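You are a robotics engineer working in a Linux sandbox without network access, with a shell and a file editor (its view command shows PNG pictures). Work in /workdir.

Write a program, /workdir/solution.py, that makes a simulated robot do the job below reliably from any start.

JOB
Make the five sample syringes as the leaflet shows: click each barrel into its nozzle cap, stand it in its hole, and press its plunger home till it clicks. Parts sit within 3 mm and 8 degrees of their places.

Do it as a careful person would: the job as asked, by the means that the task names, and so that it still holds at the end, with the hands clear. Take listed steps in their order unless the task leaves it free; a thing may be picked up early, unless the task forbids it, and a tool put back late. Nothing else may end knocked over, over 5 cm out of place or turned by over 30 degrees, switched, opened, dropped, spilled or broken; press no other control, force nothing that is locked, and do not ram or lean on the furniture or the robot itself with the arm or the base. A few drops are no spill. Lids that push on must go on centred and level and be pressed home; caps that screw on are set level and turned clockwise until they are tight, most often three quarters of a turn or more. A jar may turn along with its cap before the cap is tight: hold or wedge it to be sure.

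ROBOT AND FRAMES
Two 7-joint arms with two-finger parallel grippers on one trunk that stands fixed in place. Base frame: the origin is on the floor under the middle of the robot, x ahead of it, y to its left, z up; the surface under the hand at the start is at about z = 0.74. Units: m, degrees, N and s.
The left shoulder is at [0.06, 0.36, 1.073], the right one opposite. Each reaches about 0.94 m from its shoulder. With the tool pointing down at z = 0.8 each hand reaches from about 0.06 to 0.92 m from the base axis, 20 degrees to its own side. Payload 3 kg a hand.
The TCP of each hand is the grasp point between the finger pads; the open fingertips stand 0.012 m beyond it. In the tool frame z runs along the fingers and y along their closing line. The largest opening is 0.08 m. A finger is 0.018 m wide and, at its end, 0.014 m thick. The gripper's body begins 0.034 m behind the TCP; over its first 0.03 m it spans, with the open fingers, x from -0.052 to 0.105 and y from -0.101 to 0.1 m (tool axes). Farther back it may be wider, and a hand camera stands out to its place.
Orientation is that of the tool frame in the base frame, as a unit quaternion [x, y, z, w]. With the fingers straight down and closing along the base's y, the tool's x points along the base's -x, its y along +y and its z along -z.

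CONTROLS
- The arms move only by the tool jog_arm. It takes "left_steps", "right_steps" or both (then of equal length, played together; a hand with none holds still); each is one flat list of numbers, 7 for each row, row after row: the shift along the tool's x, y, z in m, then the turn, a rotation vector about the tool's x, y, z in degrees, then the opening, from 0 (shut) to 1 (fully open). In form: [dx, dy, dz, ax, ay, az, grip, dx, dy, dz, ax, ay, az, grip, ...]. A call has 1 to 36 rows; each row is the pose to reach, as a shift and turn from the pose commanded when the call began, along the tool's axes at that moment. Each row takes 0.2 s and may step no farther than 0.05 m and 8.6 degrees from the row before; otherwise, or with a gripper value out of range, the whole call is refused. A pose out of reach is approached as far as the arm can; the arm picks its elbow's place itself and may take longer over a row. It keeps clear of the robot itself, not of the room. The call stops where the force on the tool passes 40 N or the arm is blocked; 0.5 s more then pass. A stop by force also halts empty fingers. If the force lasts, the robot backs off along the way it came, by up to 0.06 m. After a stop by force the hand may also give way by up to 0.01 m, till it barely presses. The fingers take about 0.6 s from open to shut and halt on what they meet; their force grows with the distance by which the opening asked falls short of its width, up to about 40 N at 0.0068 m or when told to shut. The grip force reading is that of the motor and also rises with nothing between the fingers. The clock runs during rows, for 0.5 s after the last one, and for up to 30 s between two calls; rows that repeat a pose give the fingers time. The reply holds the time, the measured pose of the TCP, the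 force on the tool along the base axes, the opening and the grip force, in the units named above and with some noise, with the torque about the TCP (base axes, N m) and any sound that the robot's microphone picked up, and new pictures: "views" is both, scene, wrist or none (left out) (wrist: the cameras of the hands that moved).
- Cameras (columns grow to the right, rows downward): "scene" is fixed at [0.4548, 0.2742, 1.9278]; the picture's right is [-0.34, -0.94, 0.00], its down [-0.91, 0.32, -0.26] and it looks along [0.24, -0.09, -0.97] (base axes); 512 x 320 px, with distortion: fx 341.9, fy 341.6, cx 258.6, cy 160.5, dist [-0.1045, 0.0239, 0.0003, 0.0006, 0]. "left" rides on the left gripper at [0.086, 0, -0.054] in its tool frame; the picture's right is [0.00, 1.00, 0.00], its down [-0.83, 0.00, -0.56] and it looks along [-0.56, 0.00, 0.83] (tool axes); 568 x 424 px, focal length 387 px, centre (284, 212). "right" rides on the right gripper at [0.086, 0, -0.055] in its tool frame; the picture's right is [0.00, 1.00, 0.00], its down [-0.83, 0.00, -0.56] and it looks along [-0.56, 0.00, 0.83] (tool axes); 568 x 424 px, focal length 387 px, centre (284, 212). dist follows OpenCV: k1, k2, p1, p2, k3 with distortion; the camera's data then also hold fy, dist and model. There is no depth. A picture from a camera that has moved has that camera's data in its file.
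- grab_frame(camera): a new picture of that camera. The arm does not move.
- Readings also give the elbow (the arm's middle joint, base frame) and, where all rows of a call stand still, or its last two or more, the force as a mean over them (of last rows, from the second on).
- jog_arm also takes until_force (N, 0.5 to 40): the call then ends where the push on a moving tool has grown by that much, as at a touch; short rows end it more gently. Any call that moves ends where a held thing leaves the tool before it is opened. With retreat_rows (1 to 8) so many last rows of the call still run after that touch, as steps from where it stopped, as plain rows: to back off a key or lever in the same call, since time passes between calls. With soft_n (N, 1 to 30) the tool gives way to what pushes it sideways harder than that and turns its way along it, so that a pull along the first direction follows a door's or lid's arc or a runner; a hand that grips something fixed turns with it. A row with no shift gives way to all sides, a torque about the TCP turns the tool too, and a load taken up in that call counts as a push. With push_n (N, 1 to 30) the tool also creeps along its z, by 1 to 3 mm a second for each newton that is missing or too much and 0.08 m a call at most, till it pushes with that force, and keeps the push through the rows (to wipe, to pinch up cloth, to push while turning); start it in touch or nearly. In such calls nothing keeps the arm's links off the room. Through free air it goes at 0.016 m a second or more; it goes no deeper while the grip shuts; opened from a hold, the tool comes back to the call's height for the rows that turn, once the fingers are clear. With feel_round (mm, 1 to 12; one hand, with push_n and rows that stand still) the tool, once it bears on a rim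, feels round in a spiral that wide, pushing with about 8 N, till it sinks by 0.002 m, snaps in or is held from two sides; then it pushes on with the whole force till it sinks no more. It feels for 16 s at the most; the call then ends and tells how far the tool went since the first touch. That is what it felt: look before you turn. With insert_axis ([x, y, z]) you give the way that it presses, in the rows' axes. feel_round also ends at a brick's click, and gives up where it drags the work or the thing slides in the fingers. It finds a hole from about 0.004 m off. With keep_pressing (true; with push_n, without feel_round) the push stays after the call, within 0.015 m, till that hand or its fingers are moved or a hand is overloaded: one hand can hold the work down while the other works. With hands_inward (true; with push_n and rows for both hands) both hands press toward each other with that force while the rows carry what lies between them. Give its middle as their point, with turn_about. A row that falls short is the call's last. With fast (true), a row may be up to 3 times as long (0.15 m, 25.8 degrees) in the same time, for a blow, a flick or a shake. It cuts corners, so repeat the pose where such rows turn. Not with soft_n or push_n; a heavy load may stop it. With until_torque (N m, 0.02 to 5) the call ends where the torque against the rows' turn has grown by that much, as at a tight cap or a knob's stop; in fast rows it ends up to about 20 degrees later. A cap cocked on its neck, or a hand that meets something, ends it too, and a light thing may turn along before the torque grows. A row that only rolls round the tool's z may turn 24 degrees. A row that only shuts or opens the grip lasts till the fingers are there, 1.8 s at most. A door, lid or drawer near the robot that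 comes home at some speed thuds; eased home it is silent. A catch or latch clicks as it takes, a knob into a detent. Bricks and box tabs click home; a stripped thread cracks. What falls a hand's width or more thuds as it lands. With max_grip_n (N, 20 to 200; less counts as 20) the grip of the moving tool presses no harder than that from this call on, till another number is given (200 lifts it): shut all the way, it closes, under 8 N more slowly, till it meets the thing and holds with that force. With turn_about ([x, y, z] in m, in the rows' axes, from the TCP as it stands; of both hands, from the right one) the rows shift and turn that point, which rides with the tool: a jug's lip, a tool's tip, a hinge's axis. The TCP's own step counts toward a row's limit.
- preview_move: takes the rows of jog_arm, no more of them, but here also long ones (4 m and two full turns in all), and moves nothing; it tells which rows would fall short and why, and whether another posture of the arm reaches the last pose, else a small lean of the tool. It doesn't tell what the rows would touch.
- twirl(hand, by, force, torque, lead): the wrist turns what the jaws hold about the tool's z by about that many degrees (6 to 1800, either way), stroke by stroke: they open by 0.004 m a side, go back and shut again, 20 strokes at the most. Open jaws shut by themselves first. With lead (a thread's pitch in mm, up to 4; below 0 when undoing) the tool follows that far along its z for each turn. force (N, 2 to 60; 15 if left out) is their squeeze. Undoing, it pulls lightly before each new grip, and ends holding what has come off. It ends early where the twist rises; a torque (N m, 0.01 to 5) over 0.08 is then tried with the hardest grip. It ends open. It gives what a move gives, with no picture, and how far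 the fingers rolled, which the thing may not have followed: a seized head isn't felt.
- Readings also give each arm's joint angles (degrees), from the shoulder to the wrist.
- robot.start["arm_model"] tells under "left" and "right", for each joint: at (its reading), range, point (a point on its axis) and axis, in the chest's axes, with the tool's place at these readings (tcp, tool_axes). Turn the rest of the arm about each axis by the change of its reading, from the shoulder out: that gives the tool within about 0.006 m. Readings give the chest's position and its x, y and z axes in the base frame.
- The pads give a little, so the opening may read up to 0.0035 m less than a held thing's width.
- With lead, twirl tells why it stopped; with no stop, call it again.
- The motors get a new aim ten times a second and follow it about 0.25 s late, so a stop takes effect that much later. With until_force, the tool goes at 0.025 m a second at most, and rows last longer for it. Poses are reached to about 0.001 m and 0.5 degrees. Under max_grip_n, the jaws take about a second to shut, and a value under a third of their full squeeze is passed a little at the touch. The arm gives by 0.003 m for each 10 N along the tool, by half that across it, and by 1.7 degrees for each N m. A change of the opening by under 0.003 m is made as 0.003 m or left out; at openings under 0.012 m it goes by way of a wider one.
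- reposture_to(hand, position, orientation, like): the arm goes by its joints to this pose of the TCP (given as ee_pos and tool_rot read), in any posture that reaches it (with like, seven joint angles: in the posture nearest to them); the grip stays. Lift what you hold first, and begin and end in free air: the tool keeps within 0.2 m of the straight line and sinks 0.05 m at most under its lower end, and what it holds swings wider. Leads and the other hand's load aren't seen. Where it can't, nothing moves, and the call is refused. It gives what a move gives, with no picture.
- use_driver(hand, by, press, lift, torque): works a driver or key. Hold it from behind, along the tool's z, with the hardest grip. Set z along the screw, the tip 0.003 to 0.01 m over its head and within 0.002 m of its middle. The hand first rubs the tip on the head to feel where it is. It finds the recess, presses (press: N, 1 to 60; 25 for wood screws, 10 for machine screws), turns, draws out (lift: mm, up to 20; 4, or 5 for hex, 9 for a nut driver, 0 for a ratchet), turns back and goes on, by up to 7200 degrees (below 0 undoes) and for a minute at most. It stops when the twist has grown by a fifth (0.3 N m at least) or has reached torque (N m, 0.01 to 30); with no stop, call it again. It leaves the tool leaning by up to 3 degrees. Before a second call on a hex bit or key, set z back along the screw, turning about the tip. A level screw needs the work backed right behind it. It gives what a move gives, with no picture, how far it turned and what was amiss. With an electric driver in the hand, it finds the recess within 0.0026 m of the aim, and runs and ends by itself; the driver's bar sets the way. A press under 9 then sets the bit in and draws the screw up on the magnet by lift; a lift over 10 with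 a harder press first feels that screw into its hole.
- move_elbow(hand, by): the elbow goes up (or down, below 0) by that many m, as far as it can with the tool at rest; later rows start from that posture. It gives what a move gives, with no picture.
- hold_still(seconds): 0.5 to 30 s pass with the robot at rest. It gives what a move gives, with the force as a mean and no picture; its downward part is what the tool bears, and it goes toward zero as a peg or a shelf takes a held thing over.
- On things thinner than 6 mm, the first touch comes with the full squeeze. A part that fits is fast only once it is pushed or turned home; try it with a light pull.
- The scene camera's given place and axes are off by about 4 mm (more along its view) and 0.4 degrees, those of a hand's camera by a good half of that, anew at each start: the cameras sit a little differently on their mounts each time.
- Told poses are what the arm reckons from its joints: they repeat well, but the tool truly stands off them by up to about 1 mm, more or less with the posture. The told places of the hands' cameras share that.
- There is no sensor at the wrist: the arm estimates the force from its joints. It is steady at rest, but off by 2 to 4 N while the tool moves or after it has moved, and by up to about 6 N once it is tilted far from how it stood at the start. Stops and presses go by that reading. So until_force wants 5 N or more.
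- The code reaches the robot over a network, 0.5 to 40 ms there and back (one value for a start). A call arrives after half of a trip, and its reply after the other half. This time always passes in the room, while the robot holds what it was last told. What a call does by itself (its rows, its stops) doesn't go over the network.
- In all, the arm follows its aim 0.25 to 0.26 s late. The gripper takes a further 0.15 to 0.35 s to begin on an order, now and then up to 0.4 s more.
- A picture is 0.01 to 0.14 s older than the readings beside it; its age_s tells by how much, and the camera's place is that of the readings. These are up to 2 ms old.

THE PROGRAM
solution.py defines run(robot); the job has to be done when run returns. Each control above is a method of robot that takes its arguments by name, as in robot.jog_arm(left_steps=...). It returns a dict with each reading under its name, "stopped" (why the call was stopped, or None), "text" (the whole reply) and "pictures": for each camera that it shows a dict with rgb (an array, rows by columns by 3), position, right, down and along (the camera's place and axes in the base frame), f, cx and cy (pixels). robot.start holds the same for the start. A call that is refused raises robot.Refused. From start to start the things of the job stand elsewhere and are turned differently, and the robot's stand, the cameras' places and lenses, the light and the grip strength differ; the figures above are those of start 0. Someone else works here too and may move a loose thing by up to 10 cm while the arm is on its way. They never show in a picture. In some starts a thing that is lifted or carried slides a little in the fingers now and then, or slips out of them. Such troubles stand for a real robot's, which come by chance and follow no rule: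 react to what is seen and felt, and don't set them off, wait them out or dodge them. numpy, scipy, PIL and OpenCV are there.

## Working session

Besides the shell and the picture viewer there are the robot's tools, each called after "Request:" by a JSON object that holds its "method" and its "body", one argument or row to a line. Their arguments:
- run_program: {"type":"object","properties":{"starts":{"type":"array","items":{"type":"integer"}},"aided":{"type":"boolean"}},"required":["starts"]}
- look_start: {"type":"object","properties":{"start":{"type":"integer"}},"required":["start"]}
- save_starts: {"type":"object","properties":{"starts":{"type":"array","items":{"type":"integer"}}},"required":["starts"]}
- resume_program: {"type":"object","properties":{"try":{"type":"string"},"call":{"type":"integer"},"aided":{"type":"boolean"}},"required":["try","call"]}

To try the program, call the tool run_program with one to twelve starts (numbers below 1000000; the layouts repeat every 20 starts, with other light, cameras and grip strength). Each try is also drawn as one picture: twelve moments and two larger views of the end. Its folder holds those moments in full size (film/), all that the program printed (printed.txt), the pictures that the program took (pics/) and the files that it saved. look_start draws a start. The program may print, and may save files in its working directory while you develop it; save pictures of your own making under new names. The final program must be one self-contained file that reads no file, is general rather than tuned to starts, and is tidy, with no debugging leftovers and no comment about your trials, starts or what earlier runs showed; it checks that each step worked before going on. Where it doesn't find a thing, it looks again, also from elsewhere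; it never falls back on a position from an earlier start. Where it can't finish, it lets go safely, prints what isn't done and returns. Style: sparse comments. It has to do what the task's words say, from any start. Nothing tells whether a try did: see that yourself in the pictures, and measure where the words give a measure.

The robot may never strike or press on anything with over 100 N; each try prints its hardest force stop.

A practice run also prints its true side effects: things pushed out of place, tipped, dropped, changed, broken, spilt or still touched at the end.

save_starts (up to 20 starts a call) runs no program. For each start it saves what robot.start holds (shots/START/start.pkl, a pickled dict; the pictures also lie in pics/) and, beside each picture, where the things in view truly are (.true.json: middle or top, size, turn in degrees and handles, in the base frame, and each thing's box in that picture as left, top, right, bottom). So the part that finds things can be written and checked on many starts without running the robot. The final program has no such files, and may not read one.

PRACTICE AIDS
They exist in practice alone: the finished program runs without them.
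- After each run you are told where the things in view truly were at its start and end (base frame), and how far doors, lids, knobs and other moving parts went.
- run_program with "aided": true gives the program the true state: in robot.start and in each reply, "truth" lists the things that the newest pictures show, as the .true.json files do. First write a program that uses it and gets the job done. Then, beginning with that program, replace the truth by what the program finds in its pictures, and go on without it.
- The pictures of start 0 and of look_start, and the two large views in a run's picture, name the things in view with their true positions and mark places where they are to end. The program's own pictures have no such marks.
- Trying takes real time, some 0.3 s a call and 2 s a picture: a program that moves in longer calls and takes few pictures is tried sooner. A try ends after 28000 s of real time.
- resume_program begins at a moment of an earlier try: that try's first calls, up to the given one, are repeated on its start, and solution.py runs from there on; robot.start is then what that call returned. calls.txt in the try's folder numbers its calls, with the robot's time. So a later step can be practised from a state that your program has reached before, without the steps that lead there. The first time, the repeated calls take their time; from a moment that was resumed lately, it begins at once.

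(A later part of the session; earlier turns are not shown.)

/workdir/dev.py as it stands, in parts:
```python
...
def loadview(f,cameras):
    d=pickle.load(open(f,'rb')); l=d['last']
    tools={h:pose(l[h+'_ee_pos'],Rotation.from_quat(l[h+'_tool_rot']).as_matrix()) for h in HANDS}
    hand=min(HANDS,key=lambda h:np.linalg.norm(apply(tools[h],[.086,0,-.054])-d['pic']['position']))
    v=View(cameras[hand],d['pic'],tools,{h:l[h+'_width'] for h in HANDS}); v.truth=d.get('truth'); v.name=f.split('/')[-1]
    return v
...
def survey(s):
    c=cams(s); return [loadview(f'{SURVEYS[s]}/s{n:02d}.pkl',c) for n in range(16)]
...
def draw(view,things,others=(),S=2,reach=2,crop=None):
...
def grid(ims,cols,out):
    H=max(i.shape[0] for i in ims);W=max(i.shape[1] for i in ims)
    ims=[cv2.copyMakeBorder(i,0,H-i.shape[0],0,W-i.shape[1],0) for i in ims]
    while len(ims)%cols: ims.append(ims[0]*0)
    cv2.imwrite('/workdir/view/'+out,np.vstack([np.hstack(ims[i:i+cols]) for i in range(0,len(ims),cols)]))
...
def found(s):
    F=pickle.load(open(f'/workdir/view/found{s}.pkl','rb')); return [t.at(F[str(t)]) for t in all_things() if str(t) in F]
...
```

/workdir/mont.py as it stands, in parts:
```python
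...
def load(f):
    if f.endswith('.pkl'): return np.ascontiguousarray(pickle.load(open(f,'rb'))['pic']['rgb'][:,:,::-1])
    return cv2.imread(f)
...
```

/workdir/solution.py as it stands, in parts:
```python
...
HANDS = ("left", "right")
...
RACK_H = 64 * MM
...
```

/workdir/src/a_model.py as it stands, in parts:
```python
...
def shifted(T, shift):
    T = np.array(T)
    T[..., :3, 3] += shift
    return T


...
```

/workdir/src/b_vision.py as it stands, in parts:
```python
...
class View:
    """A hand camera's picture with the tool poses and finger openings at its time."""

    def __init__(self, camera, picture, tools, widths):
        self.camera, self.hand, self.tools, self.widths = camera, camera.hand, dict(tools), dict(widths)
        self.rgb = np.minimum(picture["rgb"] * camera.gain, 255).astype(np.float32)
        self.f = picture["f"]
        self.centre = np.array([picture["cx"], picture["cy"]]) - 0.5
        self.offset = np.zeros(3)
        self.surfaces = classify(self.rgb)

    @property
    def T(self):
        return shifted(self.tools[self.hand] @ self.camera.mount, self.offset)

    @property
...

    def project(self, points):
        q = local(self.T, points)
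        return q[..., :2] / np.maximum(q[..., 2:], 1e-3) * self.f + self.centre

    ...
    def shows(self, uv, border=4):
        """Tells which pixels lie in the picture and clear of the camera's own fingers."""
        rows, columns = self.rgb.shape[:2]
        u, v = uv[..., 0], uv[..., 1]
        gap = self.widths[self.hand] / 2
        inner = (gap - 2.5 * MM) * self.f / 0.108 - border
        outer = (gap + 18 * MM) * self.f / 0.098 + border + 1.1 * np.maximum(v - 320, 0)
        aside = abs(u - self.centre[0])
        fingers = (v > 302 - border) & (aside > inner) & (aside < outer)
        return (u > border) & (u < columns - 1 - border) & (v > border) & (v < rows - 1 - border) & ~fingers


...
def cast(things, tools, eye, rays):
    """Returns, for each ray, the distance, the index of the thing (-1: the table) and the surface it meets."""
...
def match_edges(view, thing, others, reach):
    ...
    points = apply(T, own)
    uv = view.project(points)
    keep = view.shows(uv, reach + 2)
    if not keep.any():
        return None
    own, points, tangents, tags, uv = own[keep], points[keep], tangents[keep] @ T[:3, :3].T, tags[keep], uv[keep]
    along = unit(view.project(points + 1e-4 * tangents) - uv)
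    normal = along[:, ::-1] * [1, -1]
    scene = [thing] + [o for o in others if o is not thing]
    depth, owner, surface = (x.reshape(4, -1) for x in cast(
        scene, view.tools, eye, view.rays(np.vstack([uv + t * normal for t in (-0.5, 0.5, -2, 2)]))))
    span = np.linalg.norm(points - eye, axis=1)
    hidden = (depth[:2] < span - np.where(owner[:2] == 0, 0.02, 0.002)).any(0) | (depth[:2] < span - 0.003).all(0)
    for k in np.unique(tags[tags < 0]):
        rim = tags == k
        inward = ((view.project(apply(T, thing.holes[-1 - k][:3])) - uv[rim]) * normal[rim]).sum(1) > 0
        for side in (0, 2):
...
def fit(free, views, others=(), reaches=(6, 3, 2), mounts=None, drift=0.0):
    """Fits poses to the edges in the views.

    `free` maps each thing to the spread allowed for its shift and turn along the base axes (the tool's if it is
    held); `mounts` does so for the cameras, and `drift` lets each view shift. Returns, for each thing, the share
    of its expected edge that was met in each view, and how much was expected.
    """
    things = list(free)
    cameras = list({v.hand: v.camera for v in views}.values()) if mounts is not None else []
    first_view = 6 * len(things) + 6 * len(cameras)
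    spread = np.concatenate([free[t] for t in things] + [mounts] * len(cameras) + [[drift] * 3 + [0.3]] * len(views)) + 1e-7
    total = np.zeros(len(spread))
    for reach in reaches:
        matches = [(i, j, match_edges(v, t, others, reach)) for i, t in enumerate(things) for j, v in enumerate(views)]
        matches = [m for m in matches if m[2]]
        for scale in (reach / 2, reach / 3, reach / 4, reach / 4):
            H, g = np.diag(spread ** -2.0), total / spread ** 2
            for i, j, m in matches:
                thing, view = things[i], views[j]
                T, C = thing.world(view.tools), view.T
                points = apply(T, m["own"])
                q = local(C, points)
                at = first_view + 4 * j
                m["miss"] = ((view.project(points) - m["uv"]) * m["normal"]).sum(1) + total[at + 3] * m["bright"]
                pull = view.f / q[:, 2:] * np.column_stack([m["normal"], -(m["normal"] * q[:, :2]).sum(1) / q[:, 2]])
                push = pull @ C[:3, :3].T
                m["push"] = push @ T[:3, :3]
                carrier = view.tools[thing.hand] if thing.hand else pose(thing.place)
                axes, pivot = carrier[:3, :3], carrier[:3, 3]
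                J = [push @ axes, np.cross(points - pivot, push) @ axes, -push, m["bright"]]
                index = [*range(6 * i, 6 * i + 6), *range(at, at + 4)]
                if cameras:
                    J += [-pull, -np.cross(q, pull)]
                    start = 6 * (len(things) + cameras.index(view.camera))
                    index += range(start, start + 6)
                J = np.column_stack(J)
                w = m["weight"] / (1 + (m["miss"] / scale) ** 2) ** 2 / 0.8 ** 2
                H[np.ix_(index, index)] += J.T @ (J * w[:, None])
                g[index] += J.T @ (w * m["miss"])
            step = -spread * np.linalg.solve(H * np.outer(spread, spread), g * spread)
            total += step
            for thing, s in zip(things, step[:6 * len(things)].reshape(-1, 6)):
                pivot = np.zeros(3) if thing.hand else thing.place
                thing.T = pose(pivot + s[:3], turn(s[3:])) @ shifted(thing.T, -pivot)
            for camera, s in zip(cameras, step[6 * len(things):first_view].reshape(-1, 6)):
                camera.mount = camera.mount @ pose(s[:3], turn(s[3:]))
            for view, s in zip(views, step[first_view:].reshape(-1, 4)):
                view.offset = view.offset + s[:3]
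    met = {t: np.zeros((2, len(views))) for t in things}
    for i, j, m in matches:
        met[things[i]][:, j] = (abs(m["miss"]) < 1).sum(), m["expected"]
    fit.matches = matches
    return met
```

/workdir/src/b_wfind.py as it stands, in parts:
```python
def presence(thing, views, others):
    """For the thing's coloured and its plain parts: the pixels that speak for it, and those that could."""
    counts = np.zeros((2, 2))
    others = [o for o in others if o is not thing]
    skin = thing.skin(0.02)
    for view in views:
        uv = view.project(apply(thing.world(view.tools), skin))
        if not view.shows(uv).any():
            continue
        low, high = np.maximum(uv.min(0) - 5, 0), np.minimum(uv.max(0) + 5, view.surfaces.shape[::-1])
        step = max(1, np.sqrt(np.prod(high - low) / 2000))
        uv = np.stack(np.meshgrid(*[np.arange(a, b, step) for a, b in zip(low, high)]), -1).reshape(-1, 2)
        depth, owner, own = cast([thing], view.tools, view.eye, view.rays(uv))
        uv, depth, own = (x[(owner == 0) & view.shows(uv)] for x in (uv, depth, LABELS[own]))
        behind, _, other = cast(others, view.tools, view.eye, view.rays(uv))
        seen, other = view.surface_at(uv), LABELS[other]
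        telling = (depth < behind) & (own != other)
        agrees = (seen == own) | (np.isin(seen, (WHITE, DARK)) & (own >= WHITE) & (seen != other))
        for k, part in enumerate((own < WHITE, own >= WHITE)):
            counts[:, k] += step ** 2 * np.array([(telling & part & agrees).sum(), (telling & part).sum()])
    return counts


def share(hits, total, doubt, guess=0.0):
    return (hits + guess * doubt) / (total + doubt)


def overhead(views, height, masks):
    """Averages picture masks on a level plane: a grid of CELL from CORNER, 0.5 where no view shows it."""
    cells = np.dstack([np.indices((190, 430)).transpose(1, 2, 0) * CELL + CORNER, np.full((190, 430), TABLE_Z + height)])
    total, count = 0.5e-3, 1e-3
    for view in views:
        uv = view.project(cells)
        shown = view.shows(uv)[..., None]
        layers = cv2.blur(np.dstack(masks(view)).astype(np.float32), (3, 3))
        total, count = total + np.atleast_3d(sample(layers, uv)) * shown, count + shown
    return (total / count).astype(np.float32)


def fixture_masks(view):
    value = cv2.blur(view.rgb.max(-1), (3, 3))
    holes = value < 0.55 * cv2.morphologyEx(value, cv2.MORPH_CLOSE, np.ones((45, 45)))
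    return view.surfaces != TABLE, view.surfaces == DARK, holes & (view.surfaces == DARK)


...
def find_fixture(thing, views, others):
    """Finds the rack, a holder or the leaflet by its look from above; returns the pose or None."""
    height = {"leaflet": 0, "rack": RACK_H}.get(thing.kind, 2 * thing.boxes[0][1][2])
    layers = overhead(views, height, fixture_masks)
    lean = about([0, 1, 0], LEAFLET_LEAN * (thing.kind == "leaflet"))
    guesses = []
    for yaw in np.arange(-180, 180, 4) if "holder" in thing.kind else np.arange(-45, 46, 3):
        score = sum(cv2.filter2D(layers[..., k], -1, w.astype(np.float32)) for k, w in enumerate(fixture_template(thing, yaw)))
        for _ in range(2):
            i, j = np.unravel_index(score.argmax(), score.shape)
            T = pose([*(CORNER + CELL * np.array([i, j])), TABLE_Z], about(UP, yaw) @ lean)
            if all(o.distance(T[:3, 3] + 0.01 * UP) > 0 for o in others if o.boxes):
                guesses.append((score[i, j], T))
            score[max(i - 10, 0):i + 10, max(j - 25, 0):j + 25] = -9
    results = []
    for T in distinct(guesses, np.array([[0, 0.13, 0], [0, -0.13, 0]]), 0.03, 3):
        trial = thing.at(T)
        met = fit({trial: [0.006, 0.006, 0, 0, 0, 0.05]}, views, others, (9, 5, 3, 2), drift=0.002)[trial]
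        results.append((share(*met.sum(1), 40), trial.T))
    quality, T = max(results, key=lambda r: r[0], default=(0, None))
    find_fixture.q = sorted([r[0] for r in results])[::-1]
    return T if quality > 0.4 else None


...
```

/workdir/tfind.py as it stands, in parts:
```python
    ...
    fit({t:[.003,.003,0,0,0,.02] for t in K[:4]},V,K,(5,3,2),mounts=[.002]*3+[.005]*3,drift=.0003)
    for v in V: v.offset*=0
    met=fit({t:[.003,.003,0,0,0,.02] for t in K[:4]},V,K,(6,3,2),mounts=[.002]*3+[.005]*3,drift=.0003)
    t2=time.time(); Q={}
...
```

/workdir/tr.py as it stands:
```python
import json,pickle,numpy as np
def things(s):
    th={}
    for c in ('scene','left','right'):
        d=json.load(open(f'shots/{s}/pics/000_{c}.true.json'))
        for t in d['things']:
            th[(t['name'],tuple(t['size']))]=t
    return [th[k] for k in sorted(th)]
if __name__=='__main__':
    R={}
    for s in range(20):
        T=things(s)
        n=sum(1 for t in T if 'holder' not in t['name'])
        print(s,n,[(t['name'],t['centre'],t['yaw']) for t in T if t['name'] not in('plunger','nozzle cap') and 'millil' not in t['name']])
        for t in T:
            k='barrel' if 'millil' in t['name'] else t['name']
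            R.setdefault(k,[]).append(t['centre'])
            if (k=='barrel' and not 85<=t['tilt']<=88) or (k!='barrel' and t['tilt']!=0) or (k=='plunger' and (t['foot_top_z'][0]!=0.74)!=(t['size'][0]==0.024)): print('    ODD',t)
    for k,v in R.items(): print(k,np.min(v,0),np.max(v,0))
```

```bash
cd /workdir && python - <<'E'
import pickle,glob,json,numpy as np
d=pickle.load(open('runs/009_start0/p17.pkl','rb'))
for k,v in d['last'].items():
    if k not in('text','truth'): print(k,v)
print({k:v for k,v in d['pic'].items() if k!='rgb'})
from tr import things
for s in range(20):
    print(s,[tuple(np.round(t['centre'][:2],2).tolist()) for t in things(s) if t['name']=='nozzle cap'])
E
```

```text
stopped None
clock 102.6
left_ee_pos [0.708, 0.1486, 1.0083]
left_tool_rot [0.446, 0.855, -0.122, 0.235]
left_ft_force [-2.5, -0.3, -0.5]
left_mean force [-2.57, -0.48, -0.52]
left_wrist_torque [0.02, 0.14, 0.31]
left_width 0.0417
left_grip_force 0.0
left_joint angles [8.4, 18.0, 8.6, 111.7, 33.5, 30.1, -65.4]
left_elbow [0.2321, 0.3219, 1.3478]
right_ee_pos [0.7769, 0.046, 0.9911]
right_tool_rot [-0.321, 0.881, 0.111, 0.329]
right_ft_force [-1.5, -0.6, 1.1]
right_mean force [-1.5, -0.53, 1.0]
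right_wrist_torque [-0.01, -0.27, -0.34]
right_width 0.0199
right_grip_force 40.2
right_joint angles [31.6, 40.6, -1.4, 85.7, 24.4, 14.6, -30.6]
right_elbow [0.29, -0.2211, 1.2588]
chest position [-0.0, 0.0002, 1.073]
chest axes [[1.0, 0.0, 0.0], [0.0, 1.0, 0.0], [0.0, 0.0, 1.0]]
{'position': array([0.6494, 0.2305, 1.0109]), 'right': array([0.8196, 0.573 , 0.0025]), 'down': array([ 0.2401, -0.3474,  0.9065]), 'along': array([ 0.5202, -0.7424, -0.4223]), 'f': 386.6, 'cx': 284.0, 'cy': 212.0, 'age_s': 0.029}
0 [(0.84, 0.32), (0.88, 0.04), (0.59, 0.13), (0.67, 0.37), (0.71, -0.1)]
1 [(0.63, 0.44), (0.6, 0.05), (0.6, 0.34), (0.85, 0.41), (0.67, -0.07)]
2 [(0.59, -0.11), (0.61, -0.15), (0.85, 0.01), (0.8, 0.12), (0.78, 0.0)]
3 [(0.54, 0.31), (0.61, 0.25), (0.66, 0.01), (0.56, 0.32), (0.65, 0.21)]
4 [(0.56, -0.17), (0.67, 0.08), (0.81, -0.03), (0.68, 0.31), (0.68, 0.12)]
5 [(0.66, -0.1), (0.67, 0.02), (0.65, 0.11), (0.56, 0.31), (0.53, -0.1)]
6 [(0.66, -0.1), (0.56, -0.24), (0.66, 0.12), (0.62, -0.18), (0.74, 0.23)]
7 [(0.62, 0.17), (0.66, 0.03), (0.8, -0.02)]
8 [(0.54, 0.02), (0.56, -0.03), (0.78, 0.39), (0.6, -0.02), (0.59, 0.32)]
9 [(0.74, -0.06), (0.74, 0.13), (0.61, 0.16), (0.71, -0.02), (0.84, -0.08)]
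10 [(0.61, 0.21), (0.59, -0.33), (0.68, 0.29), (0.82, 0.02), (0.71, -0.07)]
11 [(0.62, 0.35), (0.53, 0.22), (0.68, 0.02), (0.72, 0.34), (0.64, 0.01)]
12 [(0.54, 0.32), (0.79, -0.08), (0.63, 0.05), (0.59, 0.34), (0.63, 0.24)]
13 [(0.66, -0.04), (0.59, 0.11), (0.6, 0.08), (0.64, 0.32)]
14 [(0.72, 0.15), (0.71, 0.04), (0.59, 0.42), (0.71, 0.26), (0.58, 0.07)]
15 [(0.63, 0.05), (0.72, 0.01), (0.59, -0.24), (0.6, 0.11), (0.71, -0.05)]
16 [(0.57, 0.3), (0.64, -0.23), (0.66, 0.12), (0.83, 0.14), (0.66, 0.06)]
17 [(0.54, 0.01), (0.6, 0.15), (0.68, -0.1), (0.67, -0.02), (0.54, -0.03)]
18 [(0.54, 0.39), (0.56, -0.2), (0.67, 0.04), (0.67, 0.26), (0.54, 0.06)]
19 [(0.78, -0.15), (0.68, -0.11), (0.73, 0.14), (0.63, 0.4), (0.61, 0.23)]
```

```bash
cd /workdir && python - <<'E'
import re
p='src/b_vision.py'; s=open(p).read()
s=s.replace('''    """A hand camera's picture with the tool poses and finger openings at its time."""

    def __init__(self, camera, picture, tools, widths):
        self.camera, self.hand, self.tools, self.widths = camera, camera.hand, dict(tools), dict(widths)
''','''    """A hand camera's picture with the tool poses, the finger opening and the other arm's shape at its time."""

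    def __init__(self, camera, picture, tools, width, other_arm):
        self.camera, self.hand, self.tools, self.width, self.other_arm = camera, camera.hand, dict(tools), width, other_arm
''')
s=s.replace('''        self.offset = np.zeros(3)
''','')
s=s.replace('''        return shifted(self.tools[self.hand] @ self.camera.mount, self.offset)
''','''        return self.tools[self.hand] @ self.camera.mount
''')
s=s.replace('''    def project(self, points):''','''    def moved(self, shift):
        other = copy.copy(self)
        other.tools = {**self.tools, self.hand: shifted(self.tools[self.hand], shift)}
        return other

    def project(self, points):''')
s=s.replace("gap = self.widths[self.hand] / 2","gap = self.width / 2")
s=s.replace("scene = [thing] + [o for o in others if o is not thing]","scene = [thing] + [o for o in others if o is not thing] + view.other_arm")
s=s.replace('''    held); `mounts` does so for the cameras, and `drift` lets each view shift. Returns, for each thing, the share
    of its expected edge that was met in each view, and how much was expected.
''','''    held); `mounts` does so for the cameras, and `drift` for the place of the hand in each view. Returns, for each
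    thing, how much of its edge was met and how much was expected.
''')
s=s.replace('''    spread = np.concatenate([free[t] for t in things] + [mounts] * len(cameras) + [[drift] * 3 + [0.3]] * len(views)) + 1e-7
''','''    per_view = [[d, d, d, 0.3] for d in np.broadcast_to(drift, len(views))]
    spread = np.concatenate([free[t] for t in things] + [mounts] * len(cameras) + per_view) + 1e-7
''')
s=s.replace('''                m["push"] = push @ T[:3, :3]
''','')
s=s.replace('''np.cross(points - pivot, push) @ axes, -push, m["bright"]]''','''np.cross(points - pivot, push) @ axes, -push * (thing.hand != view.hand), m["bright"]]''')
s=s.replace('''            for view, s in zip(views, step[first_view:].reshape(-1, 4)):
                view.offset = view.offset + s[:3]
    met = {t: np.zeros((2, len(views))) for t in things}
    for i, j, m in matches:
        met[things[i]][:, j] = (abs(m["miss"]) < 1).sum(), m["expected"]
    fit.matches = matches
''','''            views = [view.moved(s[:3]) for view, s in zip(views, step[first_view:].reshape(-1, 4))]
    met = {t: np.zeros(2) for t in things}
    for i, _, m in matches:
        met[things[i]] += (abs(m["miss"]) < 1).sum(), m["expected"]
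''')
open(p,'w').write(s)
p='src/b_wfind.py'; s=open(p).read()
s=s.replace("share(*met.sum(1),","share(*met,")
s=s.replace("behind, _, other = cast(others, view.tools","behind, _, other = cast(others + view.other_arm, view.tools")
open(p,'w').write(s)
p='dev.py'; s=open(p).read()
s=s.replace("tools,{h:l[h+'_width'] for h in HANDS})","tools,l[hand+'_width'],[])")
open(p,'w').write(s)
p='tfind.py'; s=open(p).read()
s=s.replace("    for v in V: v.offset*=0\n","")
open(p,'w').write(s)
E
export OMP_NUM_THREADS=1; python tfind.py 3 & python - <<'E'
from dev import *
V=survey(3)
L=overhead(V,RACK_H,fixture_masks)
cv2.imwrite('view/a.png',cv2.resize((L*255).astype(np.uint8),None,fx=3,fy=3))
E
wait
```

```text
3 t 13 1 6 [0.06 0.02] [0.92 0.7 ] [0.92 0.85] [0.9  0.65] [0.6  0.41] 
   5 ml barrel e 1.4 a 163 [0.74 0.06 0.04] 
   20 ml barrel e 1.9 a 90 [0.91] 
   30 ml barrel e 2.4 a 1 [0.87] 
   60 ml barrel e 2.2 a 0 [0.92]
```

View /workdir/view/a.png

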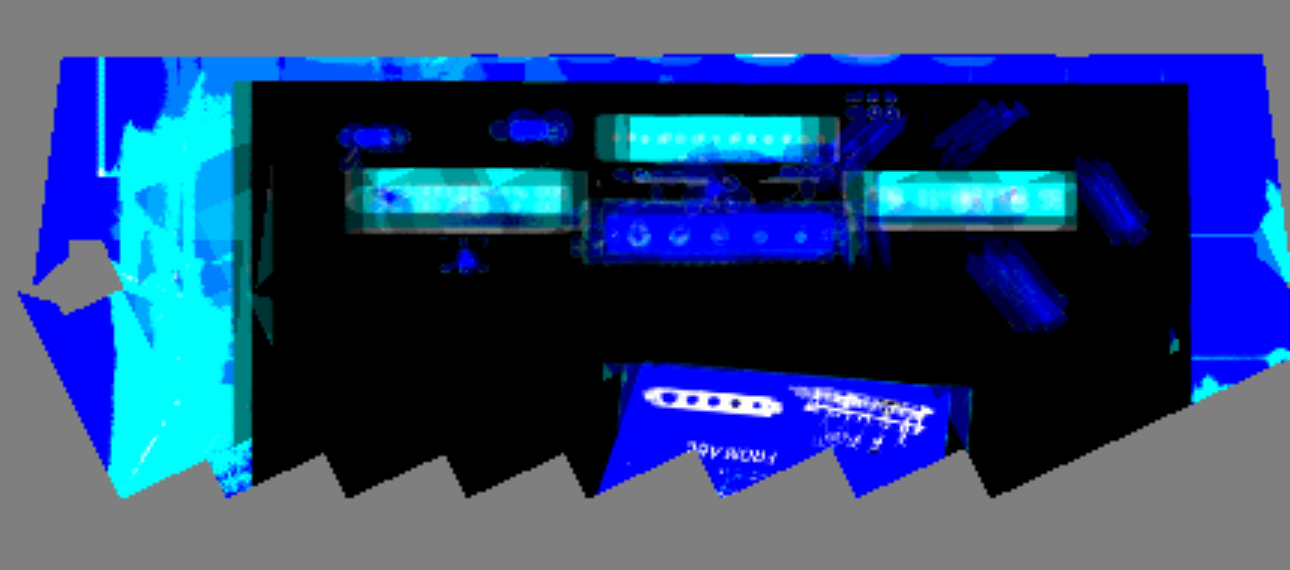

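```bash
cd /workdir && python - <<'E'
p='src/b_wfind.py'; s=open(p).read()
s=s.replace('''def overhead(views, height, masks):
    """Averages picture masks on a level plane: a grid of CELL from CORNER, 0.5 where no view shows it."""''','''def overhead(views, height, unseen):
    """Averages the views' fixture masks on a level plane: a grid of CELL from CORNER."""''')
s=s.replace("total, count = 0.5e-3, 1e-3","total, count = 1e-3 * unseen, 1e-3")
s=s.replace("np.dstack(masks(view))","np.dstack(fixture_masks(view))")
s=s.replace("layers = overhead(views, height, fixture_masks)",'layers = overhead(views, height, 1 if thing.kind == "rack" else 0.5)')
s=s.replace("0.03, 3):\n        trial","0.03, 6):\n        trial")
s=s.replace('''        results.append((share(*met, 40), trial.T))
''','''        results.append((share(*met, 40), trial.T))
        if len(results) >= 2 and max(r[0] for r in results) > 0.55:
            break
''')
open(p,'w').write(s)
E
export OMP_NUM_THREADS=1; python tfind.py 3 ; cat > tshow.py <<'E'
from dev import *
import sys
s=int(sys.argv[1]); V=survey(s); K=found(s); o=[]
for name in sys.argv[2:]:
    t=[k for k in K if str(k)==name][0]
    vs=sorted([v for v in V if v.shows(v.project(t.place),30)],key=lambda v:np.linalg.norm(v.eye-t.place))[:3]
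    for v in vs:
        im=draw(v,[t],K,S=3); o.append(cv2.getRectSubPix(im,(420,420),tuple(v.project(t.place)*3)))
grid(o,3,'a.png')
E
python tshow.py 3 '5 ml barrel' '20 ml barrel'
```

```text
3 t 12 2 9 [0.71 0.08] [0.92 0.7 ] [0.92 0.85] [0.9  0.65] [0.6  0.41] 
   5 ml barrel e 1.4 a 163 [0.76 0.04 0.03] 
   20 ml barrel e 1.9 a 90 [0.91] 
   30 ml barrel e 2.3 a 1 [0.87] 
   60 ml barrel e 2.2 a 0 [0.91]
```

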